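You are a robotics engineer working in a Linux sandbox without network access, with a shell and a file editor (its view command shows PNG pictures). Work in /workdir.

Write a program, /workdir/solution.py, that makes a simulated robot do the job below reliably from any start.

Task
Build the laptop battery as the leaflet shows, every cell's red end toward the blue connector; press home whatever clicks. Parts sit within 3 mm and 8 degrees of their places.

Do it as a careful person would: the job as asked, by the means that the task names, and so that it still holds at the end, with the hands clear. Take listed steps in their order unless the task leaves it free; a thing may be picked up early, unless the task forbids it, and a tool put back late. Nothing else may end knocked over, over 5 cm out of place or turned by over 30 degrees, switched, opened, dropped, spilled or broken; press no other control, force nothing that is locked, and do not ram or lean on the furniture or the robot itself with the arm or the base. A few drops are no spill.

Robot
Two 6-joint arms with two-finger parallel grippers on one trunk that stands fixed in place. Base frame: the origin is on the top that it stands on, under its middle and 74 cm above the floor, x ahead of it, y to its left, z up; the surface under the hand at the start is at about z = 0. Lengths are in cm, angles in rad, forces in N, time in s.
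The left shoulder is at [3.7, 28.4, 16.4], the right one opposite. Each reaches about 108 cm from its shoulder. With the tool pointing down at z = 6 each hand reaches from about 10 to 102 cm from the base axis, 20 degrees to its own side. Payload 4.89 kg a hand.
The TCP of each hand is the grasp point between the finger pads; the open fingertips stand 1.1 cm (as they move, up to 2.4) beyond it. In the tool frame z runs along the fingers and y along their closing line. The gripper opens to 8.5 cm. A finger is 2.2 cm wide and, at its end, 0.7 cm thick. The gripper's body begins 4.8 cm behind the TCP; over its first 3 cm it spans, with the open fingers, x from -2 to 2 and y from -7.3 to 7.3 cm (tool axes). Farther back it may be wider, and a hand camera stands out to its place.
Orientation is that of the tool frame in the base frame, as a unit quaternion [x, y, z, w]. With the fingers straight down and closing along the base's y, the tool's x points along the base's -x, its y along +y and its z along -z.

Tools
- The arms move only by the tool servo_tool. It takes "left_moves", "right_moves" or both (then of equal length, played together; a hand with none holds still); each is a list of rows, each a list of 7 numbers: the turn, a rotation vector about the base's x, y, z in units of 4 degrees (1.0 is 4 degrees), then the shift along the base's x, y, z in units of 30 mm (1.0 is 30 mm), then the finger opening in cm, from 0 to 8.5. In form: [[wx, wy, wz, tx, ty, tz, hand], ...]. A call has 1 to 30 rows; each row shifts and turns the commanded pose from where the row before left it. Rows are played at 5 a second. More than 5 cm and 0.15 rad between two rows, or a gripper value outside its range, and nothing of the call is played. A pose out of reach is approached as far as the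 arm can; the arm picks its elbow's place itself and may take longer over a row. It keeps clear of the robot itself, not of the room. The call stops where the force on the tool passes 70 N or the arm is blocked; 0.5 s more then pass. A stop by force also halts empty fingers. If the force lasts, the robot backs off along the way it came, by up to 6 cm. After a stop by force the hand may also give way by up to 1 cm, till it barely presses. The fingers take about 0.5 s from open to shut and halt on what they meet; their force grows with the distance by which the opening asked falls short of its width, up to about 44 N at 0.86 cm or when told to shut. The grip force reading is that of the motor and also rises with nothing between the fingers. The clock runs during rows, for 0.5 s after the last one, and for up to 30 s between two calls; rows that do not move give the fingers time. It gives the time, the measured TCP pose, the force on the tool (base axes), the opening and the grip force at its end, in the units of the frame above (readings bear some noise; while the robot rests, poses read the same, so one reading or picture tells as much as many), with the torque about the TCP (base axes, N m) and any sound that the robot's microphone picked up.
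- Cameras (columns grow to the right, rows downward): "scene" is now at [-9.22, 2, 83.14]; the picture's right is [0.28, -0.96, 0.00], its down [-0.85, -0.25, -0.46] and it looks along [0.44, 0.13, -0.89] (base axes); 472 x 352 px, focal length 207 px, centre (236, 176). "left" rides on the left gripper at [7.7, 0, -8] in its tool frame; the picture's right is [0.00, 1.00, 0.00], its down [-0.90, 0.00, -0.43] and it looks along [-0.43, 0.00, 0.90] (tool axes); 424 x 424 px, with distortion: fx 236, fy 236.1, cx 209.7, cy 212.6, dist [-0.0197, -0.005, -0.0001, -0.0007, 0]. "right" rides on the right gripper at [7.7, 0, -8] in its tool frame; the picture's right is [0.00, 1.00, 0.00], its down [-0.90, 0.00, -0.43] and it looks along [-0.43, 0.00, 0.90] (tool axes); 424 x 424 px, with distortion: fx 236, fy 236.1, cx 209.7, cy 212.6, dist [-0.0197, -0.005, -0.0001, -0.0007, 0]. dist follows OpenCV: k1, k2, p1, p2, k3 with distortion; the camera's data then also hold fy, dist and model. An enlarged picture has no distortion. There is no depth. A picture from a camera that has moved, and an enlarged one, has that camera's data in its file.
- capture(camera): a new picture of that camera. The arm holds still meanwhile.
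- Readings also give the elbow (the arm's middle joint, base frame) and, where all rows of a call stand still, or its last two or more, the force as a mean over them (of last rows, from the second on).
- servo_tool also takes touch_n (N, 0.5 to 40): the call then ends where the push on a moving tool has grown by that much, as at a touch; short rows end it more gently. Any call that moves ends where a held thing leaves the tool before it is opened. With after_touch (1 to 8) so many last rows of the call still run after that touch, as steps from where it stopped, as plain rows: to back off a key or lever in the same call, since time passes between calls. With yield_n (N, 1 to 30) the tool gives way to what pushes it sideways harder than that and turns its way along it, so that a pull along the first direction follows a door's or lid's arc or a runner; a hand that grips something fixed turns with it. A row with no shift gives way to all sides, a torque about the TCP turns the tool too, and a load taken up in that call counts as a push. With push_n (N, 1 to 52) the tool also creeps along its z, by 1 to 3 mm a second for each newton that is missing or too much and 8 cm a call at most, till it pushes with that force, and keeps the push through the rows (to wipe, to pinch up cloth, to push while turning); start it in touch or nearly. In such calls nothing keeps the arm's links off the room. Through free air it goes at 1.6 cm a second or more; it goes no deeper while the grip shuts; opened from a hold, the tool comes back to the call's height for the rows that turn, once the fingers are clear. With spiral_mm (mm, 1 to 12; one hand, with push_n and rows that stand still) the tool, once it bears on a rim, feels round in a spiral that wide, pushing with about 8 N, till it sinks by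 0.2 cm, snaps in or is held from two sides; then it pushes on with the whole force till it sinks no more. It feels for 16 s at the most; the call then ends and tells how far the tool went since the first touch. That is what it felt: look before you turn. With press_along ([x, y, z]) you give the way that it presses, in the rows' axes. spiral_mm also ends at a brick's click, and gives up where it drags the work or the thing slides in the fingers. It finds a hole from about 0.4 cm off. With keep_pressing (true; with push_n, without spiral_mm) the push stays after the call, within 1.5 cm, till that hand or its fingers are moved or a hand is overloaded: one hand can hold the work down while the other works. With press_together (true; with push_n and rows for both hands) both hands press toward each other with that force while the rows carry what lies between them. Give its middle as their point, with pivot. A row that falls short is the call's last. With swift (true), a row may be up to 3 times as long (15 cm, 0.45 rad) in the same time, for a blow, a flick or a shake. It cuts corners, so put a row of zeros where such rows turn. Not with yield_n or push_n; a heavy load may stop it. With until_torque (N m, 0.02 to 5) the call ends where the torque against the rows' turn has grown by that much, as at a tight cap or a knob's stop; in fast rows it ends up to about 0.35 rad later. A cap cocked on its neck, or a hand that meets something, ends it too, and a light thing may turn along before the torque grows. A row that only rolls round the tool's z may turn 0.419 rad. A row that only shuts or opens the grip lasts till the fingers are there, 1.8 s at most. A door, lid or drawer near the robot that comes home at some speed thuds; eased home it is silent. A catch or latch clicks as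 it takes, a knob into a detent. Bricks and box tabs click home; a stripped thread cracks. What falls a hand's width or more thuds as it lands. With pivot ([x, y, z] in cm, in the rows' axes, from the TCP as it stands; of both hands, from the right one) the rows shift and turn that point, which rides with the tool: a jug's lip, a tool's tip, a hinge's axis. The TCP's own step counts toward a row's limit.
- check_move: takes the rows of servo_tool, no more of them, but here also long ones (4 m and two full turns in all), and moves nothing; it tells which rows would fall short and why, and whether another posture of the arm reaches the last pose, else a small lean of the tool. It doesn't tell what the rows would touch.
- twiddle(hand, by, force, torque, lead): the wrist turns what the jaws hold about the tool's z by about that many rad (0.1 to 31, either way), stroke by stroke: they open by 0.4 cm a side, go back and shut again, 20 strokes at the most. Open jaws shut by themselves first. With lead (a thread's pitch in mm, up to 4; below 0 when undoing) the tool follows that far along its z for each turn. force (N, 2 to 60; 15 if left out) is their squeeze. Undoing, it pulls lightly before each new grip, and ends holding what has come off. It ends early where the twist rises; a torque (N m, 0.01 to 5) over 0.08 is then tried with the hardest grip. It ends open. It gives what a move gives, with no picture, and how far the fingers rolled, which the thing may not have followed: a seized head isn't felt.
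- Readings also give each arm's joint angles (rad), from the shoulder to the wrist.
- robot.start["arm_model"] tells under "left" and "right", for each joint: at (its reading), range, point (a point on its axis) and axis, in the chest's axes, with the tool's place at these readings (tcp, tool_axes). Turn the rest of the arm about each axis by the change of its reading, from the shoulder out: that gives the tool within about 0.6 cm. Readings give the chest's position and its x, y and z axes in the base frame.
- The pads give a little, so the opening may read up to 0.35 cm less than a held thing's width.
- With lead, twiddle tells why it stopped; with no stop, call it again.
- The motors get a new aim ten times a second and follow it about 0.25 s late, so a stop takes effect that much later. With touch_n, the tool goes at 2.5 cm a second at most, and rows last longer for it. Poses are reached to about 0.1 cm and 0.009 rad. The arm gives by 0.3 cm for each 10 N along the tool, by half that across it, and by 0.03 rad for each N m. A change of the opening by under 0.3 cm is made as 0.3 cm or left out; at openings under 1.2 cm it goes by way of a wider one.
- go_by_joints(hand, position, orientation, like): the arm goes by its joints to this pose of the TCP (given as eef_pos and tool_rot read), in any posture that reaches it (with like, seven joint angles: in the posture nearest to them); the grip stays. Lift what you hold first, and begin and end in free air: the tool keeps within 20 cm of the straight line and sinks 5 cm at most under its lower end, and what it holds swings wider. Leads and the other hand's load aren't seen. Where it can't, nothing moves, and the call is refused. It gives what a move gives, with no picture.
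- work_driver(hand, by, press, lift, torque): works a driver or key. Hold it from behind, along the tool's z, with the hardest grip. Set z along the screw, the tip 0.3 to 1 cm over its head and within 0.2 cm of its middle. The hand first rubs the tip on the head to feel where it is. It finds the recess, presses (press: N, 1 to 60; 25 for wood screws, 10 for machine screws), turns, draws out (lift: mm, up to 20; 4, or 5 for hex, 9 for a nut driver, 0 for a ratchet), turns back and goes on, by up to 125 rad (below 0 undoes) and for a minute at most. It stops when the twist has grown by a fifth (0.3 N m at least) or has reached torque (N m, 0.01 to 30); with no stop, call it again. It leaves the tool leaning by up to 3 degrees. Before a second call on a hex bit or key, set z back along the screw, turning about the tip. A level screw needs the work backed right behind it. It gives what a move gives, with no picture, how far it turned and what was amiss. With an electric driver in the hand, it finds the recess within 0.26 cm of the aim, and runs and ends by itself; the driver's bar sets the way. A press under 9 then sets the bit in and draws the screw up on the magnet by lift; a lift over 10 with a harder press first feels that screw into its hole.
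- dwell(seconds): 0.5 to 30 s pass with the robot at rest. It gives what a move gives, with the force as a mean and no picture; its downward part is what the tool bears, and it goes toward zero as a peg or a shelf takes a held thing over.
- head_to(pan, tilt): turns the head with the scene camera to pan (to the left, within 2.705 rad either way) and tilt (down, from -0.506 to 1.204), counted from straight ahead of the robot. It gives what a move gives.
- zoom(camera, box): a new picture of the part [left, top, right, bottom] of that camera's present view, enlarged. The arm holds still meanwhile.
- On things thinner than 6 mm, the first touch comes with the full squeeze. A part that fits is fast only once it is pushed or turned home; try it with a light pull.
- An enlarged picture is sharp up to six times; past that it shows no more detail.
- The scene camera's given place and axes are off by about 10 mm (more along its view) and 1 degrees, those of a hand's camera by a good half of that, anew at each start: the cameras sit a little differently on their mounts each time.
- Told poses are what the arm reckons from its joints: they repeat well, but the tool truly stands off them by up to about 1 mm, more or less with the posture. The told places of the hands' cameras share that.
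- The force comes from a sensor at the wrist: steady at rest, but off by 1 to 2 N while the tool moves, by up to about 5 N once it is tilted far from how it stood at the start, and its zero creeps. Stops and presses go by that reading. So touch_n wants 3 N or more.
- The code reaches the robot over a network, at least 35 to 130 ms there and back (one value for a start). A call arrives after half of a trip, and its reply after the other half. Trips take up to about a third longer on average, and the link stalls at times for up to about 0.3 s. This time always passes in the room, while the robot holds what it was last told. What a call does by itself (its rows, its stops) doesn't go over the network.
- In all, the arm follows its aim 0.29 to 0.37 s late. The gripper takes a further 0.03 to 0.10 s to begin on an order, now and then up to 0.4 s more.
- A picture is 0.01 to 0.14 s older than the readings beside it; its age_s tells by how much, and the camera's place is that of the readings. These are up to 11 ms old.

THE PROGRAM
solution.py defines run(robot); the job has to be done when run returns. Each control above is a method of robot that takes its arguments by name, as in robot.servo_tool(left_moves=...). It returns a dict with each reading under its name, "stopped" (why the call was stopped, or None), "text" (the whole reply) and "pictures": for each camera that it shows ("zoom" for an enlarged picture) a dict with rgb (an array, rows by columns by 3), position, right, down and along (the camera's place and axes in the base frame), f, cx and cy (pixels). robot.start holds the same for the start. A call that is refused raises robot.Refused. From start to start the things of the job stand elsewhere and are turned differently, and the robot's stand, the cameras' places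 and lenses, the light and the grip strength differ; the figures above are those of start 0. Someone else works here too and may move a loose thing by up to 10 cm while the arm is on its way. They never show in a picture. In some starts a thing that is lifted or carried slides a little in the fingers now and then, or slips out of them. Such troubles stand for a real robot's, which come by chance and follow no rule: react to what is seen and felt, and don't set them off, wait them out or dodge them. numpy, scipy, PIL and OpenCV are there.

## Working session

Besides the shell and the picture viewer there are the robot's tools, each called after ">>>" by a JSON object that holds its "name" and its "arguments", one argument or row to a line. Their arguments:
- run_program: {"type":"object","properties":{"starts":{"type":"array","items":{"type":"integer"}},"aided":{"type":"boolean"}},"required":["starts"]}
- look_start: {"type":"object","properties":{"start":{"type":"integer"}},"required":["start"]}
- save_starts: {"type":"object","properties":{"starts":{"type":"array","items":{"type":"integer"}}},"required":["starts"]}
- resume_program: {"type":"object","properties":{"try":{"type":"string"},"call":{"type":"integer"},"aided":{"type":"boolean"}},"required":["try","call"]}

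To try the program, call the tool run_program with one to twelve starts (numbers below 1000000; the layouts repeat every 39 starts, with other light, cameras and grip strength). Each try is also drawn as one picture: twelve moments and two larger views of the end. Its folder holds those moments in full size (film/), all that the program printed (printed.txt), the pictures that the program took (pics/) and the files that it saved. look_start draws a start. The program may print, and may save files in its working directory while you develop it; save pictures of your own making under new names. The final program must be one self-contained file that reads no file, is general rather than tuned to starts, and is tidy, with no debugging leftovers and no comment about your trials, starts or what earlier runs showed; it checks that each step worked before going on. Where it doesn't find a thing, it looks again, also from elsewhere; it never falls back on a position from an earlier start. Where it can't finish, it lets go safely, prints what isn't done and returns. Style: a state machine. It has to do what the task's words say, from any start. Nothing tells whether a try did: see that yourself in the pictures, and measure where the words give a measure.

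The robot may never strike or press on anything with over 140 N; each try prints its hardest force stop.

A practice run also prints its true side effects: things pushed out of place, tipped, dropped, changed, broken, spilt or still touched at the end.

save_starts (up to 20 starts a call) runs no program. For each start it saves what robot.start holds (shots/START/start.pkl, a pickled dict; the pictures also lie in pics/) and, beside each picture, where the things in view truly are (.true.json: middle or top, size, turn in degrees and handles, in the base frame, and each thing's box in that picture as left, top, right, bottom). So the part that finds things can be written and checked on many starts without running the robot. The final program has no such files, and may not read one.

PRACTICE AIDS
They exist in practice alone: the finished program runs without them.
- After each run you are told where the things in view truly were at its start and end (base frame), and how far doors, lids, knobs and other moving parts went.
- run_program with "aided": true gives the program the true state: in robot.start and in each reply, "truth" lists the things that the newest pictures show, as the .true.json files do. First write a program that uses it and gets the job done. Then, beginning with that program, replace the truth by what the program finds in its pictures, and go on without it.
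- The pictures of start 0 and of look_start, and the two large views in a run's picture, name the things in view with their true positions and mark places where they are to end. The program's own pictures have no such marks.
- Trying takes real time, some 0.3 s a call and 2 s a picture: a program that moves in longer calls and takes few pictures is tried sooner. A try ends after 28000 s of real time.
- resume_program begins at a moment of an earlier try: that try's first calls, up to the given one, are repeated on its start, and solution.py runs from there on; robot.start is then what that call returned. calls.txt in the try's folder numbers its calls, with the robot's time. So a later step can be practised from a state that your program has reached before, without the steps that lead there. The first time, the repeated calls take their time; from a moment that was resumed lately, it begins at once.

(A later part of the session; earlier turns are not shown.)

```bash
cd /workdir && cat src/e_parts.py
```

```text
# ---------------------------------------------------------------- the parts
# A part's own axes are the shell's axes once it is in its place.

class Grip:
    """A way to hold a part: the hand's pose in the part's frame, and what the hold is good for."""

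    def __init__(self, part_pose, hand, width, purpose, cost, landing=None):
        self.part_pose, self.hand, self.width, self.purpose, self.cost = part_pose, hand, width, purpose, cost
        self.landing = landing
        self.opening = None

    @property
    def tool(self):
        return self.part_pose @ self.hand


def hand_at(pad_end, approach, closing, width):
    """The hand whose fingertips have their middle at pad_end."""
    return Pose(pad_end - fingertip(width) * approach, np.column_stack([np.cross(closing, approach), closing, approach]))


def lowest_axis(pose):
    """The own axis of a pose, with its sign, that points most nearly down."""
    index = np.argmax(np.abs(pose.R[2]))
    return -np.sign(pose.R[2, index]) * np.eye(3)[index]


def laid_flat(pose):
    """The pose turned the least so that one of its own axes points straight down."""
    down = pose.R @ lowest_axis(pose)
    return pose.turned(turn(np.cross(down, -UP) + 1e-9, angle_between(down, -UP)), pose.p)


class Kind:
    """What all parts of one kind have in common."""

    name, size, tint = "", None, ""
    closing = (Y,)          # own axes along which the fingers may close to put it in
    depth = 0.6             # how far the fingertips reach below its top
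    leans = (0, 12, -12)    # how the hand may lean about the closing line for that
    slacks = (1.1, 0.6)     # how much wider than the part the fingers open to reach for it
    release = 0.5           # and to let go of it in the shell
    twins = (0, 180)        # turns about its z after which it looks the same
    entry = 1.3             # height over its seat at which it can first meet something
    caught = 0.45           # if it stops higher than this over its seat, it has missed its place
    nudge = 4               # force with which it is felt in
    snaps = False           # whether it has to be pressed home
    press_points = (0,)     # where along its x the fingertips press or feel its top
    field = 8.0             # span of a close picture
    free = vec(0.6, 0.6, 0.5, 6, 6, 10)

    def outlines(self, view, pose):
        """Convex pieces of the model: own points, the tint that sets it off, and whether it has more or less of it."""
        return [(corners(self.size), self.tint, 1)]

    def solid(self, pose):
        return Solid(pose, self.size)

    def points(self):
        return skin(*[(-s / 2, s / 2) for s in self.size], 0.8)

    def extent(self, direction):
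        """How far the part reaches from its middle in one of its own directions."""
        return np.abs(direction) @ self.size / 2

    def measure(self, pose, views, reach=0.6):
        return fit(self, pose, views, self.free, reach=reach)

    def sides(self, pose):
        """The ways, as azimuths, from which it is looked at besides from above."""
        return (180,)

    def recognise(self, pose, views, bench):
        """Its pose near the given one, and how well the views bear that out."""
        return bench.lay(self, views, *self.measure(pose, views, 0.9))

    def upright(self, pose):
        return pose.R[2, 2] > 0.9

    def holds(self, pose, closing, depth, leans, shifts, purpose, cost):
        """Grips from above, closing along an own axis."""
        down = lowest_axis(pose)
        width = 2 * self.extent(closing)
        for sign in (1, -1):
            for lean in leans:
                approach = turn(closing, lean) @ down
                for shift in shifts:
                    rise = PAD_HALF * abs(np.sin(np.radians(lean)))
                    pad_end = down * (depth - rise - self.extent(down)) + shift * np.cross(closing, down)
                    yield Grip(pose, hand_at(pad_end, approach, sign * closing, width), width, purpose,
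                               cost + abs(lean) / 12 + abs(shift))

    def grips(self, pose, place):
        if self.upright(pose):
            for rank, closing in enumerate(self.closing):
                yield from self.holds(pose, closing, place.depth or self.depth, self.leans, (0,), "fit", 2 * rank)
        yield from self.moving_grips(pose)

    def moving_grips(self, pose):
        down = lowest_axis(pose)
        height = 2 * self.extent(down)
        for closing in np.eye(3):
            if abs(closing @ down) < 0.5 and 2 * self.extent(closing) < 7.5:
                yield from self.holds(pose, closing, min(1.1, height - 0.12), (0, 15, -15, 30, -30), (0, 0.6, -0.6), "move", 10)


class Plate(Kind):
    name, size, tint = "contact plate", vec(0.12, 4.6, 1.8), "bright"
    slacks, entry, press_points = (1.0, 0.6), 1.2, ()
    DOMES = 1.1

    def domes(self, side):
        return [np.vstack([ring((side * x, y, 0), r, Y, UP, 16) for x, r in ((0.06, 0.44), (0.125, 0.22))])
                for y in (-self.DOMES, self.DOMES)]

    def outlines(self, view, pose):
        facing = unit(pose.local(view.camera.p))
        pieces = [(corners(self.size * (1, 1, 0), (0, 0, 0.9)), "bright", 1)] if self.upright(pose) and facing[2] > 0.3 else []
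        if abs(facing[0]) > 0.22:
            pieces += [(dome, "gold", 1) for dome in self.domes(np.sign(facing[0]))] + [(corners(self.size), "bright", 0)]
        return pieces

    def solid(self, pose):
        return Solid(pose, (0.3, 4.6, 1.8))

    def extent(self, direction):
        return max(super().extent(direction), 0.125)

    def dome_pairs(self, view, z, slack):
        domes = [middle for middle, area, _ in view.blobs(view.tint("gold") > 0.3, z) if 0.08 < area < 1.0]
        return [(a, b) for i, a in enumerate(domes) for b in domes[:i] if abs(np.linalg.norm(a - b) - 2 * self.DOMES) < slack]

    def spot(self, view, bench):
        for a, b in self.dome_pairs(view, bench.top + 0.9, 0.3):
            along, toward = unit(a - b), view.camera.p - a
            yield Pose((a + b) / 2, axes(toward - (toward @ along) * along, UP))

    def sides(self, pose):
        front = bearing(pose.R[:, 0] + pose.R[:, 2] * (0 if self.upright(pose) else 1e-3))
        return front - 35, front + 35

    def recognise(self, pose, views, bench):
        pairs = [min(self.dome_pairs(view, pose.p[2], 0.6), key=lambda pair: np.linalg.norm(sum(pair) / 2 - pose.p), default=None)
                 for view in views[-2:]]
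        if None in pairs or len(views) < 3:
            return pose, 0.0
        first, second = (np.array(sorted(pair, key=lambda dome: dome @ pose.R[:, 1])) for pair in pairs)
        domes, gaps = triangulate(views[-2], views[-2].project(first), views[-1], views[-1].project(second))
        if gaps.max() > 0.3 or np.linalg.norm(domes.mean(axis=0) - pose.p) > 2:
            return pose, 0.0
        along = unit(domes[1] - domes[0])
        results = []
        for tip in range(-75, 91, 15):
            start = Pose(domes.mean(axis=0), axes(np.cross(along, UP), UP - along[2] * along) @ turn(Y, tip))
            start = start.shifted(-0.09 * np.sign(start.local(views[-1].camera.p)[0]) * start.R[:, 0])
            if start.p[2] - self.extent(start.R[2]) > bench.ground(start.p) - 0.35:
                results.append(fit(self, start, views, vec(0.1, 0.1, 0.1, 2, 8, 2), start.R, 0.2))
        found, support = max(results, key=lambda result: result[1], default=(pose, 0.0))
        if found.R[2, 2] < 0:
            found = found @ Pose((0, 0, 0), turn(X, 180))
        if found.local(views[-1].camera.p)[0] < 0:
            found = found @ flat_pose((0, 0, 0), 180)
        return bench.lay(self, views, found, support)

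    def moving_grips(self, pose):
        return []


class Cell(Kind):
    name, size, tint = "cell", vec(6.5, 1.8, 1.8), "cell"
    depth, leans, twins, entry, caught, field = 1.2, (0, 10, -10), (0,), 2.1, 1.3, 10.0
    free = vec(0.8, 0.8, 0.6, 8, 8, 12)

    def outlines(self, view, pose):
        def tube(*xs):
            return np.vstack([ring((x, 0, 0), 0.89, Y, UP) for x in xs])
        return [(tube(-3.25, 3.16), "cell", 1), (tube(2.2, 3.16), "red", 1)]

    def solid(self, pose):
        return Solid(pose, self.size, cylinder=True)

    def extent(self, direction):
        return 3.25 * abs(direction[0]) + 0.9 * np.hypot(*direction[1:])

    def measure(self, pose, views, reach=0.6):
        pose, support = fit(self, pose, views, self.free, reach=reach)
        x = pose.R[:, 0]
        return Pose(pose.p, axes(x, UP - x[2] * x)), support

    def spot(self, view, bench):
        for band, area, _ in view.blobs(view.tint("red") > 0.5, bench.top + 0.9):
            if 0.7 < area < 7:
                band = bench.settle(view, band, 0.9)
                body = np.array([(-x, y, 0) for x in np.linspace(1, 5.6, 10) for y in (-0.6, 0, 0.6)])
                green = [view.sample(view.tint("green"), view.project(flat_pose(band, yaw)(body))).mean() for yaw in range(0, 360, 4)]
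                if max(green) > 0.6:
                    yield flat_pose(band, 4 * np.argmax(green)) @ Pose((-2.7, 0, 0))

    def grips(self, pose, place):
        for roll in (0, 15, -15, 28, -28):
            rolled = pose @ Pose((0, 0, 0), turn(X, roll))
            cost = abs(roll) / 12
            yield from self.holds(rolled, Y, place.depth or self.depth, self.leans, (0, 0.4, -0.4), "fit", cost)
            yield from self.holds(rolled, Y, 1.35, (0, 20, -20, 32, -32, 42, -42), (0, 1.4, -1.4), "move", 10 + cost)
        yield from self.holds(pose, X, 1.3, (0, 20, -20), (0,), "move", 16)


class Block(Kind):
    """A small box that goes in with its marked face up, and may have to be rolled over for that."""

    mark = ""
    field, slacks, nudge, snaps = 6.0, (0.9, 0.5), 10, True
    free = vec(0.5, 0.5, 0.6, 15, 15, 15)
    FACES = (np.eye(3), turn(X, 90), turn(Y, 90))
    ROLL = 78

    def spot(self, view, bench):
        mask = cv2.morphologyEx((view.tint(self.tint) > 0.4).astype(np.uint8), cv2.MORPH_OPEN, np.ones((3, 3))) > 0
        for middle, area, outline in view.blobs(mask, bench.top + min(self.size) / 2):
            _, length, width, heading = rectangle(outline)
            if 0.2 < area / np.prod(np.sort(self.size)[1:]) < 2.6 and width > 0.75 * min(self.size) and length < 1.7 * np.linalg.norm(self.size):
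                yield flat_pose(bench.settle(view, middle, min(self.size) / 2), heading)

    def outlines(self, view, pose):
        return [(bevelled(self.size, 0.06), self.tint, 1)]

    def sides(self, pose):
        return 140, 220

    def recognise(self, pose, views, bench):
        masks, middles = [], []
        for view in views:
            mask = cv2.morphologyEx((view.tint(self.tint) > 0.5).astype(np.uint8), cv2.MORPH_CLOSE, np.ones((9, 9))) > 0
            blobs = [b for b in view.blobs(mask, pose.p[2]) if b[1] > 0.4 * np.prod(np.sort(self.size)[:2])]
            if not blobs:
                return pose, 0.0
            outline = view.project(min(blobs, key=lambda b: np.linalg.norm(b[0] - pose.p))[2]).astype(np.float32)
            moments = cv2.moments(outline)
            masks.append(outline)
            middles.append(vec(moments["m10"], moments["m01"])[None] / max(moments["m00"], 1e-6))
        middle = np.mean([triangulate(views[i - 1], middles[i - 1], views[i], middles[i])[0][0] for i in range(len(views))], axis=0)
        if not np.linalg.norm(middle - pose.p) < 3:
            return pose, 0.0

        def overlap(guess):
            total = 0
            for view, mask in zip(views, masks):
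                hull = cv2.convexHull(view.project(guess(bevelled(self.size, 0.06))).astype(np.float32))
                both = cv2.intersectConvexConvex(hull, mask)[0]
                total += both / (cv2.contourArea(hull) + cv2.contourArea(mask) - both)
            return total

        results = []
        for face in self.FACES:
            for tip in [np.eye(3)] + [turn(axis, sign * 25) for axis in (X, Y) for sign in (1, -1)]:
                guess = max((Pose(middle, turn(UP, yaw) @ tip @ face) for yaw in range(0, 360, 10)), key=overlap)
                results.append((overlap(guess), tip[2, 2] == 1, guess))
        results.sort(key=lambda result: -result[0])
        fits = [bench.lay(self, views, *self.measure(guess, views, 0.3)) for rank, (_, flat, guess) in enumerate(results) if rank < 3 or flat]
        found, support = max(fits, key=lambda result: result[1] + 0.1 * (laid_flat(result[0]).degrees_from(result[0]) < 1))
        return self.orient(found, views) or found, support

    def marking(self, view, pose):
        """The share of its top face that shows the mark; None if that face is not in plain view."""
        face = pose([(x, y, self.size[2] / 2) for x in np.linspace(-0.42, 0.42, 15) * self.size[0]
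                     for y in np.linspace(-0.42, 0.42, 25) * self.size[1]])
        pixels = view.project(face)
        if unit(view.camera.p - pose.p) @ pose.R[:, 2] < 0.25 or not view.inside(pixels).all():
            return None
        own = view.sample(view.tint(self.tint), pixels) > 0.5
        marked = self.marked(view, pixels) & ~own
        return marked.mean() if own.mean() > 0.3 and (own | marked).mean() > 0.7 else None

    def orient(self, pose, views):
        """The pose with its z out of the marked face; None if neither end face shows."""
        sides = (pose, pose @ Pose((0, 0, 0), turn(X, 180)))
        shares = [max((s for s in (self.marking(view, side) for view in views) if s is not None), default=None) for side in sides]
        if shares[0] is None and shares[1] is None:
            return None
        return sides[int(np.argmax([0.04 if share is None else share for share in shares]))]

    def grips(self, pose, place):
        yield from super().grips(pose, place)
        down = lowest_axis(pose)
        if down[2] > 0.5:
            side = np.eye(3)[np.argmin(self.size[:2])]
            aims = (side, -side)
        else:
            aims = () if self.upright(pose) else (-UP,)
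        for aim in aims:
            closing = np.cross(down, aim)
            width = 2 * self.extent(closing)
            landing = turn(closing, self.ROLL) @ down
            for rank, lean in enumerate((35, 43, 28)):
                approach = turn(closing, lean) @ down
                pad = np.cross(approach, closing) * PAD_HALF
                lowest = (self.extent(down) - 0.12 - abs(pad @ down), self.extent(landing) - abs(pad @ landing), 0)
                pad_end = np.linalg.solve(np.array([down, landing, closing]), lowest)
                for sign in (1, -1):
                    yield Grip(pose, hand_at(pad_end, approach, sign * closing, width), width, "roll", 3 + rank, landing)


class Fuse(Block):
    name, size, tint = "thermal fuse", vec(1.2, 0.7, 1.4), "gold"
    depth, leans, entry, caught = 0.5, (0,), 0.9, 0.28

    def marked(self, view, pixels):
        return view.sample(view.saturation, pixels) < 0.4


class Connector(Block):
    name, size, tint = "connector", vec(1.2, 2.4, 2.2), "blue"
    depth, leans, entry, caught = 0.6, (0,), 1.1, 0.28

    def marked(self, view, pixels):
        return view.sample(view.rgb[..., 0] - 0.9 * view.rgb[..., 2], pixels) > 0


class Circuit(Kind):
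    name, size, tint = "protection board", vec(12.0, 0.3, 1.9), "green"
    depth, leans, slacks, release, entry, caught, field = 0.45, (0,), (1.0,), 0.36, 1.6, 0.75, 15.0
    free = vec(0.8, 0.8, 0.3, 8, 8, 6)

    def outlines(self, view, pose):
        points, facing = corners(self.size), unit(pose.local(view.camera.p))
        if abs(facing[1]) < 0.2:
            points[points[:, 2] * facing[2] < 0, 0] *= 0.85
        return [(points, self.tint, 1)]

    def sides(self, pose):
        return (bearing(-pose.R[:, 1] * np.sign(pose.R[0, 1])),)

    def spot(self, view, bench):
        for _, _, outline in view.blobs(view.tint("green") > 0.4, bench.top + 0.95):
            middle, length, width, heading = rectangle(outline)
            if 11 < length < 14 and width < 2.6:
                ahead = bearing(bench.board.R[:, 0])
                yield flat_pose(middle, ahead + wrap(heading - ahead, 180))


class Clamp(Kind):
    name, size, tint = "cell clamp", vec(1.6, 3.4, 0.4), "bright"
    closing, depth, leans, release, entry, caught, field = (X,), 0.3, (0,), 0.6, 0.7, 0.28, 6.0
    nudge, snaps = 8, True
    free = vec(0.6, 0.6, 0.5, 2, 2, 10)

    def outlines(self, view, pose):
        return [(corners(self.size), "bright", 1), (ring((0, 0, 0.2), 0.16, X, Y, 12), "bright", -1)]

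    def spot(self, view, bench):
        pale = (view.against_ground(bench.top) > 1.22) & (view.saturation < 0.25)
        for _, area, outline in view.blobs(pale, bench.top + 1.1):
            middle, length, width, heading = rectangle(outline)
            if 2.9 < length < 4.2 and 1.2 < width < 2.2 and area > 0.75 * length * width:
                yield flat_pose(middle - 0.1 * UP, wrap(heading, 180) - 90)


class Cover(Kind):
    name, size, tint = "upper shell", vec(24.18, 5.6, 1.7), "dark"
    depth, leans, slacks, release, twins, entry, caught, field = 1.1, (0,), (1.4, 0.8), 1.0, (0,), 1.9, 0.5, 29.0
    nudge, snaps, press_points = 8, True, (0, -8, 8)
    free = vec(0.8, 0.8, 0.2, 1, 1, 4)
    LABEL_SIZE, LABEL_MIDDLE = vec(14.5, 4.03, 0), vec(-1.8, 0, 0.85)

    def outlines(self, view, pose):
        return [(corners(self.size), "dark", 1), (corners(self.LABEL_SIZE, self.LABEL_MIDDLE), "dark", -1)]

    def spot(self, view, bench):
        dark = view.value < 0.38 * np.percentile(view.value, 85)
        light = cv2.morphologyEx((~dark).astype(np.uint8), cv2.MORPH_OPEN, np.ones((2, 2))) > 0
        for _, _, outline in view.blobs(light, bench.top + 1.7):
            middle, length, width, heading = rectangle(outline)
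            if abs(length - self.LABEL_SIZE[0]) < 1.5 and abs(width - self.LABEL_SIZE[1]) < 0.8:
                poses = [flat_pose(middle, heading + flip) @ Pose(-self.LABEL_MIDDLE) for flip in (0, 180)]
                long_end = [(x, y, 0.85) for x in (9.2, 9.8) for y in (-2, -1, 0, 1, 2)]
                yield min(poses, key=lambda pose: view.sample(view.value, view.project(pose(long_end))).mean())

    def moving_grips(self, pose):
        return self.holds(pose, Y, self.depth, (0, 15, -15), (0, 3, -3), "move", 10)


class Base(Kind):
    name, size = "lower shell", SHELL_SIZE

    def outlines(self, view, pose):
        return [(corners(self.size, (0, 0, 0.5)), "dark", 1)]


PLATE, CELL, FUSE, CONNECTOR, CIRCUIT, CLAMP, COVER, BASE = (
    Plate(), Cell(), Fuse(), Connector(), Circuit(), Clamp(), Cover(), Base())
LOOSE_KINDS = (PLATE, CELL, FUSE, CONNECTOR, CIRCUIT, CLAMP, COVER)


class Place:
    """One place in the shell that a part is to take."""

    def __init__(self, kind, middle, drop=0.0, depth=None):
        self.kind, self.seat = kind, Pose(middle)
        self.drop = drop        # how far over its seat the fingers have to let go, for want of room
        self.depth = depth
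        self.filled, self.tries = False, 0

    def __str__(self):
        return "%s at (%.1f, %.1f) cm from the shell's middle" % (self.kind.name, *self.seat.p[:2])


def leaflet_steps():
    return ([Place(PLATE, (slot, MIDDLE_RIB, 1.1), depth=0.38 if slot == SLOTS[0] else None) for slot in SLOTS]
            + [Place(CELL, (bay, ROWS[0], 1.1), drop=0.42) for bay in BAYS]
            + [Place(CELL, (bay, ROWS[1], 1.1), drop=1.0) for bay in BAYS]
            + [Place(FUSE, (10.855, -1.595, 1.4)), Place(CONNECTOR, (10.845, 0.605, 1.5))]
            + [Place(CIRCUIT, (BAYS[1], 2.305, 1.15))]
            + [Place(CLAMP, (peg, MIDDLE_RIB, 2.23)) for peg in PEGS]
            + [Place(COVER, (0, 0, 1.85))])


class Part:
    """A loose part that has been seen."""

    def __init__(self, kind, pose):
        self.kind, self.pose, self.failures = kind, pose, 0
```

```bash
cd /workdir && cat src/f_bench.py
```

```text
# ---------------------------------------------------------------- what is known of the bench

class Bench:
    """The job board with all that stands on it and round it."""

    # The holders that stand on the job board, as (middle, size) in the shell's frame.
    HOLDERS = ([((u, -6.5, 0.4), (1.3, 1.0, 0.8)) for u in (17.5, 21.3, 25.1, 28.9)]
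               + [((u, -8.0, 0.4), (0.9, 1.6, 0.8)) for u in (-3.6, 3.6)]
               + [((u, 1.7, 0.4), (1.0, 2.0, 0.8)) for u in (18.0, 23.2, 28.4)])
    # Flat stretches of the board where a part can be put down, in the same frame.
    CLEARINGS = ([(u, v) for u in (21, 25, 17.5, 29) for v in (8, 10.5)] + [(u, v) for u in (-19, -24, -29) for v in (9, 11)]
                 + [(u, -10.8) for u in (10, -10, 0, 20)] + [(u, 9.5) for u in (0, 7, -7)])

    def __init__(self, shell):
        self.board = self.shell = shell
        self.places = leaflet_steps()
        self.parts, self.clutter = [], []
        self.leaflet = leaflet_pose(shell((2, 15.5, -1)), bearing(shell.R[:, 0]))
        self.leaflet_width = 64

    @property
    def top(self):
        return self.board.p[2]

    def over_board(self, p):
        return np.all(np.abs(self.board.local(p) - BOARD_MIDDLE)[:2] < BOARD_SIZE[:2] / 2)

    def over_shell(self, p, margin=0.0):
        return np.all(np.abs(self.shell.local(p))[:2] < SHELL_SIZE[:2] / 2 + margin)

    def ground(self, p):
        return self.top - (0 if self.over_board(p) else BOARD_SIZE[2])

    def lay(self, kind, views, pose, support):
        """The pose made to rest flat on the board, the table or a holder, if the views bear that out as well."""
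        flat = laid_flat(pose)
        if flat.degrees_from(pose) < 13 and not self.over_shell(pose.p):
            for ground in (self.top, self.top - BOARD_SIZE[2], self.top + 0.8)[:3 if kind is CLAMP else 2]:
                rise = ground + kind.extent(lowest_axis(pose)) - pose.p[2]
                if abs(rise) < 0.35:
                    resting, backing = fit(kind, flat.raised(rise), views, LEVEL, reach=0.3)
                    if backing > support - 0.15:
                        return resting, backing
        return pose, support

    def wanted(self, kind):
        """How many parts of a kind are still to be found."""
        return sum(place.kind is kind and not place.filled for place in self.places) - sum(part.kind is kind for part in self.parts)

    def settle(self, view, point, height):
        """The spot along the line of sight to point that lies height over the board, or over the table."""
        pixel = view.project(point)
        spot = view.at_height(pixel, self.top + height)
        return spot if self.over_board(spot) else view.at_height(pixel, self.top - BOARD_SIZE[2] + height)

    def leaflet_solids(self):
        sheet = vec(self.leaflet_width, LEAFLET_SIZE[1], 3)
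        stand = flat_pose(self.leaflet.p, bearing(self.leaflet.R[:, 0]))
        return [Solid(self.leaflet @ Pose((0, sheet[1] / 2, -1.5)), sheet),
                Solid(stand @ Pose((0, 10.5, 0)), (self.leaflet_width, 20, 1))]

    def hidden(self, eye, point):
        """Whether the leaflet stands between an eye and a point."""
        return self.leaflet_solids()[0].distance(np.linspace(eye, point, 60)).min() < 0

    def solids(self, without=None, shell=True, loose=True):
        solids = [Solid(self.board @ Pose((0, 0, -6)), (300, 300, 10)), Solid(self.board @ Pose(BOARD_MIDDLE), BOARD_SIZE)]
        solids += self.leaflet_solids() + self.clutter
        solids += [Solid(self.board @ Pose(middle), size) for middle, size in self.HOLDERS]
        if shell:
            solids.append(Solid(self.shell.raised(0.6), (SHELL_SIZE[0], SHELL_SIZE[1], 1.2)))
            solids.append(Solid(self.board.raised(0.25), (SHELL_SIZE[0] + 1.8, SHELL_SIZE[1] + 1.8, 0.5)))
            solids += [Solid(self.shell @ Pose((peg, MIDDLE_RIB, 1.2)), (0.6, 0.4, 2.5)) for peg in PEGS]
            solids += [place.kind.solid(self.shell @ place.seat) for place in self.places if place.filled]
        if loose:
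            solids += [part.kind.solid(part.pose) for part in self.parts if part is not without]
        return solids

    def accounted_for(self, kind, pose):
        """Whether something seen at pose is a thing that is known already."""
        for place in self.places:
            if place.filled and (place.kind is kind or kind is CELL and place.kind is CIRCUIT):
                if place.kind.solid(self.shell @ place.seat).distance(pose.p)[0] < 0.3:
                    return True
        if kind is FUSE and any(part.kind in (PLATE, CONNECTOR) and part.kind.solid(part.pose).distance(pose.p)[0] < 0.6 for part in self.parts):
            return True
        return (any(part.kind is kind and part.pose.cm_from(pose) < 1.4 for part in self.parts)
                or any(solid.distance(pose.p)[0] < -0.5 for solid in self.clutter))

    def take_in(self, view):
        """Adds the loose parts and the cloth that a picture shows."""
        for _, area, outline in view.blobs(view.tint("orange") > 0.5, self.top + 1):
            middle, length, width, heading = rectangle(outline)
            if area > 25 and width > 3:
                self.clutter.append(Solid(flat_pose(middle, heading), (length + 1, width + 1, 9)))
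        for kind in LOOSE_KINDS:
            if all(place.filled for place in self.places if place.kind is kind):
                continue
            for pose in kind.spot(view, self):
                if self.hidden(view.camera.p, pose.p) or not view.inside(view.project(pose.p), 8):
                    continue
                if kind in (CELL, COVER, CIRCUIT):
                    pose, support = kind.measure(pose, [view], 0.9)
                    if support < 0.35:
                        continue
                if not self.accounted_for(kind, pose):
                    self.parts.append(Part(kind, pose))
```

```bash
cd /workdir && cat src/g_task.py
```

```text
# ---------------------------------------------------------------- the job

def viewpoint(target, distance, zenith, azimuth, off):
    """The hand whose camera sees target from that way, off degrees from the line of the fingers."""
    rotation = turn(UP, azimuth + 180) @ turn(Y, off - zenith) @ DOWN
    sight = rotation @ vec(-np.sin(np.radians(off)), 0, np.cos(np.radians(off)))
    return Pose(target - distance * sight - rotation @ CAMERA.p, rotation)


class Assembly:
    """The state machine.  Each state is a method that returns the name of the next state."""

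    TRIES = 12
    HOVER = 3.5
    CALIBRATION_VIEWS = ((90, 36, 24, 18, 0), (90, -8, 19, 12, 0), (0, 4, 22, 12, -8), (0, 2, 32, 12, 0), (0, 4, 22, 12, 8),
                         (-90, -8, 19, 12, 0), (-90, 36, 24, 18, 0))
    NUDGES = ((0, 0), (0, 1), (0, -1), (1, 0), (-1, 0), (0, 2), (0, -2), (1, 1), (-1, -1), (1, -1), (-1, 1))

    def __init__(self, robot):
        self.left, self.right = Arm(robot, "left"), Arm(robot, "right")
        self.bases = [Solid(Pose(arm.base * (1, 1, 0), turn(Y, 90)), (44, 16, 16), cylinder=True) for arm in (self.left, self.right)]
        self.bench = None
        self.arm = self.place = self.part = self.grip = self.held = None
        self.views = []
        self.sighted_by = self.lost = None
        self.setbacks = 0

    def run(self):
        state = "survey"
        while state != "end":
            try:
                state = getattr(self, state)()
            except Trouble as trouble:
                print("%s: %s" % (state, trouble))
                self.setbacks += 1
                if state == "leave":
                    break
                state = "recover" if self.setbacks < 60 else "leave"
        self.report()

    def report(self):
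        missing = [str(place) for place in (self.bench.places if self.bench else leaflet_steps()) if not place.filled]
        print("Not done: " + "; ".join(missing) if missing else "The battery is built.")

    # getting about

    def other(self, arm):
        return self.right if arm is self.left else self.left

    def post(self, arm, middle):
        """Where a hand waits, with a view of its half of the bench."""
        return Pose((36, middle + (27 if arm is self.left else -35), 42), turn(Y, 8) @ DOWN)

    def station(self, arm, name):
        if arm.station != name:
            goal = self.post(arm, self.bench.board.p[1]) if name == "post" else arm.posed(vec(25, 14 * arm.side, 62), -UP, 0)
            if name == "overhead":
                self.station(arm, "post")
            self.go(arm, goal, opening=OPEN)
            arm.station = name

    def make_way(self, arm, target):
        """Puts the other arm where it leaves room for this one to work at target."""
        other = self.other(arm)
        crossing = other.side * (target[1] - self.bench.board.p[1]) > 14
        if (other.station == "overhead") != crossing and arm.station is None or arm.station == "overhead":
            self.station(arm, "post")
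        self.station(other, "overhead" if crossing else "post")

    def load(self):
        return None if self.held is None else self.held(self.part.kind.points())

    def go(self, arm, goal, opening=None):
        stops = arm.route(goal, self.bench.solids(), opening, self.load() if arm is self.arm else None)
        if stops is None:
            raise Trouble("no free way for the %s arm" % arm.name)
        arm.move(*stops, opening=opening)

    def look(self, arm, target, distance=19, zenith=6, azimuth=180, leeway=180, opening=None):
        """Brings the camera to where it sees target from about that way; False if it can't get there."""
        options = [(abs(swing) / 45 + (far - 1) * 5 + abs(off - zenith) / 10 + abs(steeper) / 8,
                    viewpoint(target, distance * far, zenith + steeper, azimuth + swing, off))
                   for far in (1, 1.4) for swing in range(-150, 181, 30) if abs(swing) <= leeway
                   for steeper in (0, 14) for off in (6, 22)]
        solids, asked = self.bench.solids(), 0
        opening = arm.opening if opening is None else opening
        for _, goal in sorted(options, key=lambda option: option[0]):
            if asked < 12 and arm.clearance(goal, opening, solids + self.bases) > 1.2 and not self.bench.hidden(goal(CAMERA.p), target):
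                asked += 1
                stops = arm.route(goal, solids, opening, self.load())
                if stops:
                    arm.move(*stops, opening=opening)
                    return True
        return False

    def sight_shell(self, arm, over=0.0):
        """Measures from above where the shell lies now; it can slide a little between its brackets."""
        bench = self.bench
        self.make_way(arm, bench.shell.p)
        if not self.look(arm, bench.shell((np.clip(over, -3, 3), 0, 1)), 22, 4, bearing(-bench.board.R[:, 1]), 30):
            raise Trouble("no view of the shell")
        views = [arm.snap(bench.shell((u, 0, 1)), 12) for u in (-8, 8)]
        bench.board = bench.board.raised(arm.board_height - bench.top)
        start = bench.shell.raised(bench.top - bench.shell.p[2])
        shell, support = fit(BASE, start, views, vec(0.3, 0.3, 0.001, 0.001, 0.001, 1), reach=0.45)
        if support < 0.3:
            raise Trouble("the shell is not where it was")
        bench.shell, self.sighted_by = shell, arm

    # states: getting to know the bench

    def survey(self):
        """Finds the lower shell by the red plus signs on its floor."""
        for middle in (10, -5, 25):
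            for arm in (self.left, self.right):
                arm.move(arm.aim.raised(max(0, 38 - arm.aim.p[2])), self.post(arm, middle))
            for arm, view in [(arm, arm.snap()) for arm in (self.left, self.right)]:
                dark = [m for m, area, _ in view.blobs(view.value < 0.4 * np.percentile(view.value, 85), 1.8) if 50 < area < 400 and 12 < m[0] < 58]
                for spot in sorted(dark, key=lambda m: m[0]):
                    shell = find_crosses(arm.snap(spot, 31), 1.0 + FLOOR)[0]
                    if shell is not None:
                        self.bench = Bench(shell)
                        return "calibrate"
        print("The lower shell is nowhere to be seen.")
        return "leave"

    def calibrate(self):
        """Finds how each camera sits on its hand, from the plus signs seen from several ways."""
        bench = self.bench
        near = bearing(-bench.shell.R[:, 1])
        for arm in (self.left, self.right):
            if arm.calibrated:
                continue
            self.make_way(arm, bench.shell.p)
            target, sightings = bench.shell(CROSSES.mean(axis=0) - X), []
            for swing, zenith, distance, off, aside in self.CALIBRATION_VIEWS:
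                goal = viewpoint(target + aside * bench.shell.R[:, 0], distance, zenith, near + swing, off)
                solids = bench.solids()
                stops = arm.clearance(goal, OPEN, solids) > 0.8 and arm.route(goal, solids)
                if stops:
                    arm.move(*stops)
                    view = arm.snap(target, 22)
                    sightings.append((view, find_crosses(view, bench.top + FLOOR, bench.shell)[1]))
            if sum(len(crosses) >= 4 for _, crosses in sightings) < 4:
                raise Trouble("too few views of the plus signs")
            shell, error = solve_mount(arm, sightings, bench.shell)
            if error > 0.06:
                arm.mount = Pose((0, 0, 0))
                raise Trouble("the views of the plus signs disagree")
            bench.board = bench.shell = shell
            arm.board_height, arm.calibrated = shell.p[2], True
        return "take_stock"

    def take_stock(self):
        """Finds the leaflet, which the arms must not touch, and the loose parts."""
        bench, arm = self.bench, self.right
        self.make_way(arm, bench.shell.p)
        views = []
        for u in (-8, 7):
            self.go(arm, Pose(bench.board((u, 1, 27)), turn(UP, bearing(bench.board.R[:, 1])) @ turn(Y, -8) @ DOWN), OPEN)
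            views.append(arm.snap())
        leaflet = find_leaflet(*views, leaflet_pose(bench.board((2, 17, -1)), bearing(bench.board.R[:, 0])))
        if leaflet is not None:
            bench.leaflet, bench.leaflet_width = leaflet, LEAFLET_SIZE[0] + 1
        bench.take_in(arm.snap(bench.board((23, -3, 1)), 19))
        for arm in (self.right, self.left):
            self.station(arm, "post")
        for arm in (self.right, self.left):
            for u in (10, 37):
                bench.take_in(arm.snap(bench.board((-arm.side * u, 3, 0)), 44))
        return "choose"

    def search(self):
        """Looks over the bench, stretch by stretch, till all parts of the wanted kind have shown."""
        bench, kind = self.bench, self.place.kind
        stretches = [(u, v) for u in (0, 22, -22, 44, -44) for v in (-6, 14)]
        if self.lost is not None:
            lost = bench.board.local(self.lost)[:2]
            stretches = [lost] + sorted(stretches, key=lambda stretch: np.linalg.norm(stretch - lost))
        self.lost = None
        for zenith, swing in ((8, 0), (28, 60), (28, -60)):
            for u, v in stretches:
                target = bench.board((u, v, 0))
                arm = self.left if u < -13 else self.right
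                self.make_way(arm, target)
                if self.look(arm, target, 32, zenith, 180 + swing, opening=OPEN):
                    bench.take_in(arm.snap(target, 28))
                if bench.wanted(kind) <= 0:
                    return "choose"
        print("A %s is nowhere to be found." % kind.name)
        return "leave"

    # states: one part

    def choose(self):
        """Takes the leaflet's next open place and a part for it."""
        bench = self.bench
        self.place = next((place for place in bench.places if not place.filled), None)
        if self.place is None:
            return "leave"
        self.place.tries += 1
        if self.place.tries > self.TRIES:
            print("The %s could not be put in." % self.place)
            return "leave"
        if bench.wanted(self.place.kind) > 0:
            return "search"
        parts = [part for part in bench.parts if part.kind is self.place.kind]
        self.part = min(parts, key=lambda part: (not bench.over_shell(part.pose.p), part.failures, part.pose.cm_from(bench.shell)))
        return "examine"

    def examine(self):
        """Measures the part from close by and chooses the hand and the grip."""
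        bench, part = self.bench, self.part
        on_left = part.pose.p[1] - bench.board.p[1] > (-14 if part.kind is CELL else 14)
        for arm in (self.left, self.right) if on_left else (self.right, self.left):
            self.arm = arm
            if np.linalg.norm((part.pose.p - arm.base)[:2]) > 92:
                continue
            if self.sighted_by is not arm:
                self.sight_shell(arm)
            self.make_way(arm, part.pose.p)
            if not self.look_closely():
                continue
            if part not in bench.parts:
                return "choose"
            if self.plan_grip():
                return "pick"
        part.failures += 1
        neighbours = [p for p in bench.parts if p is not part and p.kind is not PLATE and p.kind.solid(p.pose).distance(part.pose.p)[0] < 4]
        if part.failures > 1 and neighbours and part.kind is self.place.kind:
            self.part = min(neighbours, key=lambda p: (p.failures, p.pose.cm_from(part.pose)))
            return "examine"
        return "choose"

    def look_closely(self):
        """Updates the part and its neighbours, or strikes it off if it isn't there; False if there is no view."""
        arm, bench, part, kind = self.arm, self.bench, self.part, self.part.kind
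        distance, self.views = max(19, kind.field * 0.85), []
        for zenith, azimuth, leeway in [(6, 180, 180)] + [(35, side, 60) for side in kind.sides(part.pose)]:
            if not self.look(arm, part.pose.p, distance, zenith, azimuth, leeway):
                return False
            self.views.append(arm.snap(part.pose.p, kind.field + 2))
        pose, support = kind.recognise(part.pose, self.views, bench)
        if support < 0.45:
            print("The %s is not where it was." % kind.name)
            bench.parts.remove(part)
            self.lost = part.pose.p
            return True
        part.pose = self.find_mark(pose) if isinstance(kind, Block) else pose
        for other in bench.parts:
            if other is not part and other.kind in (CELL, COVER) and other.kind.solid(other.pose).distance(pose.p)[0] < 4:
                moved, support = other.kind.measure(other.pose, self.views)
                if support > 0.5:
                    other.pose = moved
        return True

    def find_mark(self, pose):
        """The pose of the fuse or the connector with its z out of the marked face, for which it looks at the ends."""
        arm, kind = self.arm, self.part.kind
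        for sign in sorted((1, -1), key=lambda s: s * pose.R[0, 2]):
            if kind.orient(pose, self.views) is None and self.look(arm, pose.p, 19, 38, bearing(sign * pose.R[:, 2]), 30):
                self.views.append(arm.snap(pose.p, kind.field))
        return kind.orient(pose, self.views) or pose

    def approach(self, tool):
        """The way out from a grip: up, within the plane of the pads."""
        closing = tool.R[:, 1]
        return unit(UP - closing[2] * closing)

    def seat_for(self, held):
        """Of the seat's poses that look alike, the one that the hand reaches best with the part held so; or None."""
        arm, solids = self.arm, self.bench.solids(self.part, shell=False)
        seats = [self.bench.shell @ self.place.seat @ flat_pose((0, 0, 0), twin) for twin in self.place.kind.twins]
        seats = [seat for seat in seats if arm.clearance((seat @ held.inverse()).raised(0.3), arm.opening, solids[:4]) > 0.2]
        return min(seats, key=lambda seat: abs(arm.roll(seat @ held.inverse())), default=None)

    def plan_grip(self):
        """Chooses the best grip that has room and is in reach; False if there is none."""
        arm, part, kind = self.arm, self.part, self.part.kind
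        solids = self.bench.solids(part) + self.bases
        ground, things = solids[:2], solids[2:]
        wanted = kind is self.place.kind
        grips = list(kind.grips(part.pose, self.place) if wanted else kind.moving_grips(part.pose))
        for grip in grips:
            grip.cost += abs(arm.roll(grip.tool)) / 120
        options = []
        for grip in sorted(grips, key=lambda g: g.cost):
            if len(options) > 16 or grip.purpose == "fit" and self.seat_for(grip.hand.inverse()) is None:
                continue
            if arm.clearance(grip.tool, grip.width, ground) < 0.05:
                continue
            for slack in kind.slacks:
                room = min(arm.clearance(grip.tool.shifted(self.approach(grip.tool) * rise), min(OPEN, grip.width + slack), things) for rise in (0, 1, self.HOVER))
                if room > 0.08:
                    grip.opening = min(OPEN, grip.width + slack)
                    options.append((grip.cost + 3 * max(0, 0.5 - room) + kind.slacks[0] - slack, grip))
                    break
        options.sort(key=lambda option: option[0])
        for _, grip in options[min(part.failures, len(options) // 2):]:
            hover = grip.tool.shifted(self.approach(grip.tool) * self.HOVER)
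            self.stops = arm.route(hover, self.bench.solids(), grip.opening, then=[grip.tool, grip.tool.raised(self.HOVER)])
            if self.stops:
                self.grip = grip
                return True
        return False

    def pick(self):
        """Looks once more from just above the part, takes it and lifts it."""
        arm, part, grip, kind = self.arm, self.part, self.grip, self.part.kind
        arm.move(*self.stops, opening=grip.opening)
        pose, support = fit(kind, part.pose, [arm.snap(part.pose.p, kind.field)], vec(0.15, 0.15, 0.01, 0.1, 0.1, 3), reach=0.35)
        if support < 0.3 or pose.cm_from(part.pose) > 0.25:
            print("The %s has moved." % kind.name)
            return "choose"
        grip.part_pose, part.pose = pose @ part.pose.inverse() @ grip.part_pose, pose
        way = self.approach(grip.tool)
        arm.move(grip.tool.shifted(way * 2.2), step=1.0)
        if arm.feel(grip.tool, 5, step=0.25, fast_for=1.0) and arm.pose.cm_from(grip.tool) > 0.2:
            part.failures += 1
            raise Trouble("the fingers met something on the way to the %s" % kind.name)
        gripped_from = arm.pose
        width = arm.grip(0)
        if not max(0.06, grip.width - 0.35) < width < grip.width + 0.35:
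            part.failures += 1
            raise Trouble("the fingers missed the %s" % kind.name)
        held = grip.hand.inverse()
        self.held = Pose(gripped_from.local(grip.part_pose.p) * (1, 0, 1), held.R)
        self.bench.parts.remove(part)
        if arm.feel(arm.aim.raised(1.2), 18, step=0.3):
            raise Trouble("the %s is caught" % kind.name)
        arm.move(arm.aim.raised(self.HOVER - 1.2), step=1.0)
        return "insert" if grip.purpose == "fit" else "set_aside"

    def check_hold(self):
        """Measures where the part sits in the fingers now, since it may have slid."""
        arm, kind = self.arm, self.part.kind
        if arm.width < max(0.06, self.grip.width - 0.4):
            raise Dropped("the fingers are empty")
        expected = arm.pose @ self.held
        self.views = [arm.snap(expected.p, max(kind.field, 9))]
        near = fit(kind, expected, self.views, vec(0.1, 0.03, 0.06, 0.5, 3, 0.5), arm.pose.R, 0.25)
        far = fit(kind, expected, self.views, vec(0.6, 0.03, 0.6, 0.5, 15, 0.5), arm.pose.R, 0.8)
        pose, support = far if far[1] > near[1] + 0.15 else near
        if support > 0.4:
            self.held = arm.pose.inverse() @ pose

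    def set_aside(self):
        """Puts the part down on a clear stretch of the board, rolled over if the grip is for that."""
        arm, bench, part, kind, grip = self.arm, self.bench, self.part, self.part.kind, self.grip
        down = lowest_axis(grip.part_pose) if grip.landing is None else grip.landing
        along = X if kind is CELL or abs(down[0]) < 0.1 and kind.size[0] > kind.size[1] else Y if abs(down[1]) < 0.1 else X
        resting = axes(along, -down).T
        solids = bench.solids() + self.bases
        options = []
        for u, v in Bench.CLEARINGS:
            for yaw in range(0, 360, 45):
                pose = bench.board @ Pose((u, v, kind.extent(down)), turn(UP, yaw) @ resting)
                tool, body = pose @ self.held.inverse(), pose(kind.points())
                if arm.side * (pose.p[1] - bench.board.p[1]) < -14 or not all(map(bench.over_board, pose(corners(kind.size + 1)))):
                    continue
                room = min(solid.distance(body).min() for solid in solids[2:])
                squareness = abs(pose.R[:, 0] @ bench.board.R[:, 1]) if kind is CELL else abs(pose.R @ along @ bench.board.R[:, 0])
                cost = pose.cm_from(arm.pose) / 25 + abs(arm.roll(tool)) / 90 + 2 * squareness - min(room, 4)
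                if room > 0.8:
                    options.append((cost, pose, tool))
        for _, pose, tool in sorted(options, key=lambda option: option[0])[:60]:
            if arm.clearance(tool, grip.opening, solids[2:]) > 0.6 and arm.clearance(tool.raised(0.3), grip.width, solids[:2]) > 0.1:
                stops = arm.route(tool.raised(self.HOVER), solids[:-2], grip.width, self.load(), then=[tool])
                if stops:
                    break
        else:
            raise Trouble("no room to put the %s down" % kind.name)
        arm.move(*stops)
        arm.feel(tool.raised(-0.4), 4, fast_for=self.HOVER - 0.7)
        arm.move(arm.aim.raised(0.08))
        part.pose = arm.pose @ self.held
        self.let_go(grip.opening, self.approach(arm.aim))
        return "examine" if kind is self.place.kind else "choose"

    def let_go(self, opening, way=UP):
        arm = self.arm
        arm.grip(opening)
        self.held = None
        self.bench.parts.append(self.part)
        arm.move(arm.aim.shifted(way * 1.0), step=0.35)
        arm.move(arm.aim.shifted(way * self.HOVER), step=1.5)

    def insert(self):
        """Carries the part to its place and lowers it in by feel."""
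        arm, bench, place, kind = self.arm, self.bench, self.place, self.place.kind
        snaps = arm.snaps
        for _ in range(3):
            if self.sighted_by is not arm:
                self.sight_shell(arm, place.seat.p[0])
            seat = self.seat_for(self.held)
            self.go(arm, (seat @ self.held.inverse()).raised(kind.entry + 2))
            self.check_hold()
            self.sighted_by = None
            if self.feel_in(seat):
                break
            arm.move(arm.aim.raised(2), step=1.0)
        else:
            raise Trouble("the %s does not go in" % kind.name)
        self.part.pose, self.home = seat, arm.snaps > snaps
        self.let_go(self.grip.width + kind.release)
        self.views = [arm.snap(seat.p, kind.field)]
        return "press"

    def feel_in(self, seat):
        """Lowers the part at and round its seat till it sinks in; False if it never does."""
        arm, place, kind = self.arm, self.place, self.place.kind
        for du, dv in self.NUDGES:
            snaps = arm.snaps
            goal = (seat @ self.held.inverse()).shifted(self.bench.shell.R @ vec(du, dv, 0) * 0.12)
            arm.move(goal.raised(kind.entry + 0.3), step=0.7)
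            touched = arm.feel(goal.raised(place.drop or -0.1 - 0.04 * kind.nudge), kind.nudge)
            if arm.snaps > snaps or (arm.pose @ self.held).p[2] - seat.p[2] < kind.caught:
                if touched:
                    arm.play([arm.aim.raised(0.03)])
                return True
            arm.move(arm.aim.raised(0.5), step=0.7)
        return False

    def press(self):
        """Feels with shut fingers how high the part stands, and presses it till it snaps home if it is made to."""
        arm, kind = self.arm, self.place.kind
        top = self.part.pose @ Pose((0, 0, kind.size[2] / 2))
        self.standing = 0.0
        for x in kind.press_points:
            tips = Pose(top((x, 0, 0)) + UP * fingertip(0), axes(arm.aim.R[:, 0], -UP))
            arm.move(tips.raised(2.5), opening=0)
            snaps = arm.snaps
            arm.feel(tips.raised(-0.6), 5, fast_for=1.7)
            if kind.snaps and not self.home and arm.pose.p[2] - tips.p[2] < kind.caught + 0.15:
                self.home = arm.snaps > snaps or arm.push(52)
                arm.move(tips.raised(0.8), step=0.5)
                arm.feel(tips.raised(-0.6), 5)
            self.standing = max(self.standing, arm.pose.p[2] - tips.p[2])
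            arm.move(tips.raised(2.5), step=1.0)
        arm.move(arm.aim.raised(2), opening=4)
        return "check"

    def check(self):
        """Looks whether the part sits in its place."""
        arm, bench, place, part, kind = self.arm, self.bench, self.place, self.part, self.place.kind
        twin = bench.shell.inverse() @ part.pose
        self.sight_shell(arm, place.seat.p[0])
        seat = bench.shell @ twin
        self.views.append(arm.snap(seat.p, kind.field))
        part.pose, support = fit(kind, seat, self.views, vec(0.3, 0.3, 0.05, 1, 10 if kind is PLATE else 1, 4), seat.R, 0.4)
        print("   JUDGE", kind.name, "sup %.2f" % support, "off", seat.local(part.pose.p), "deg %.1f" % seat.degrees_from(part.pose), "standing %.2f" % self.standing, "home", self.home)
        place.filled = True
        bench.parts.remove(part)
        return "choose"

    # states: trouble and the end

    def recover(self):
        """Frees the hands, so that the job can be taken up again from what is seen."""
        for arm in (self.left, self.right):
            arm.aim = arm.pose
            if arm.pose.p[2] < TRAVEL_HEIGHT:
                arm.grip(min(OPEN, max(arm.opening, arm.width + 0.6)))
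                arm.move(arm.aim.raised(TRAVEL_HEIGHT - arm.pose.p[2]), step=1.0)
        if self.held is not None:
            self.lost, self.held = (self.arm.pose @ self.held).p, None
        self.sighted_by = None
        if self.bench is None:
            return "survey"
        return "choose" if self.bench.parts or self.place else "calibrate"

    def leave(self):
        """Takes both hands clear of the work."""
        if self.bench is not None:
            for arm in sorted((self.left, self.right), key=lambda arm: arm.station == "overhead"):
                self.station(arm, "post")
        return "end"


def run(robot):
    Assembly(robot).run()
```

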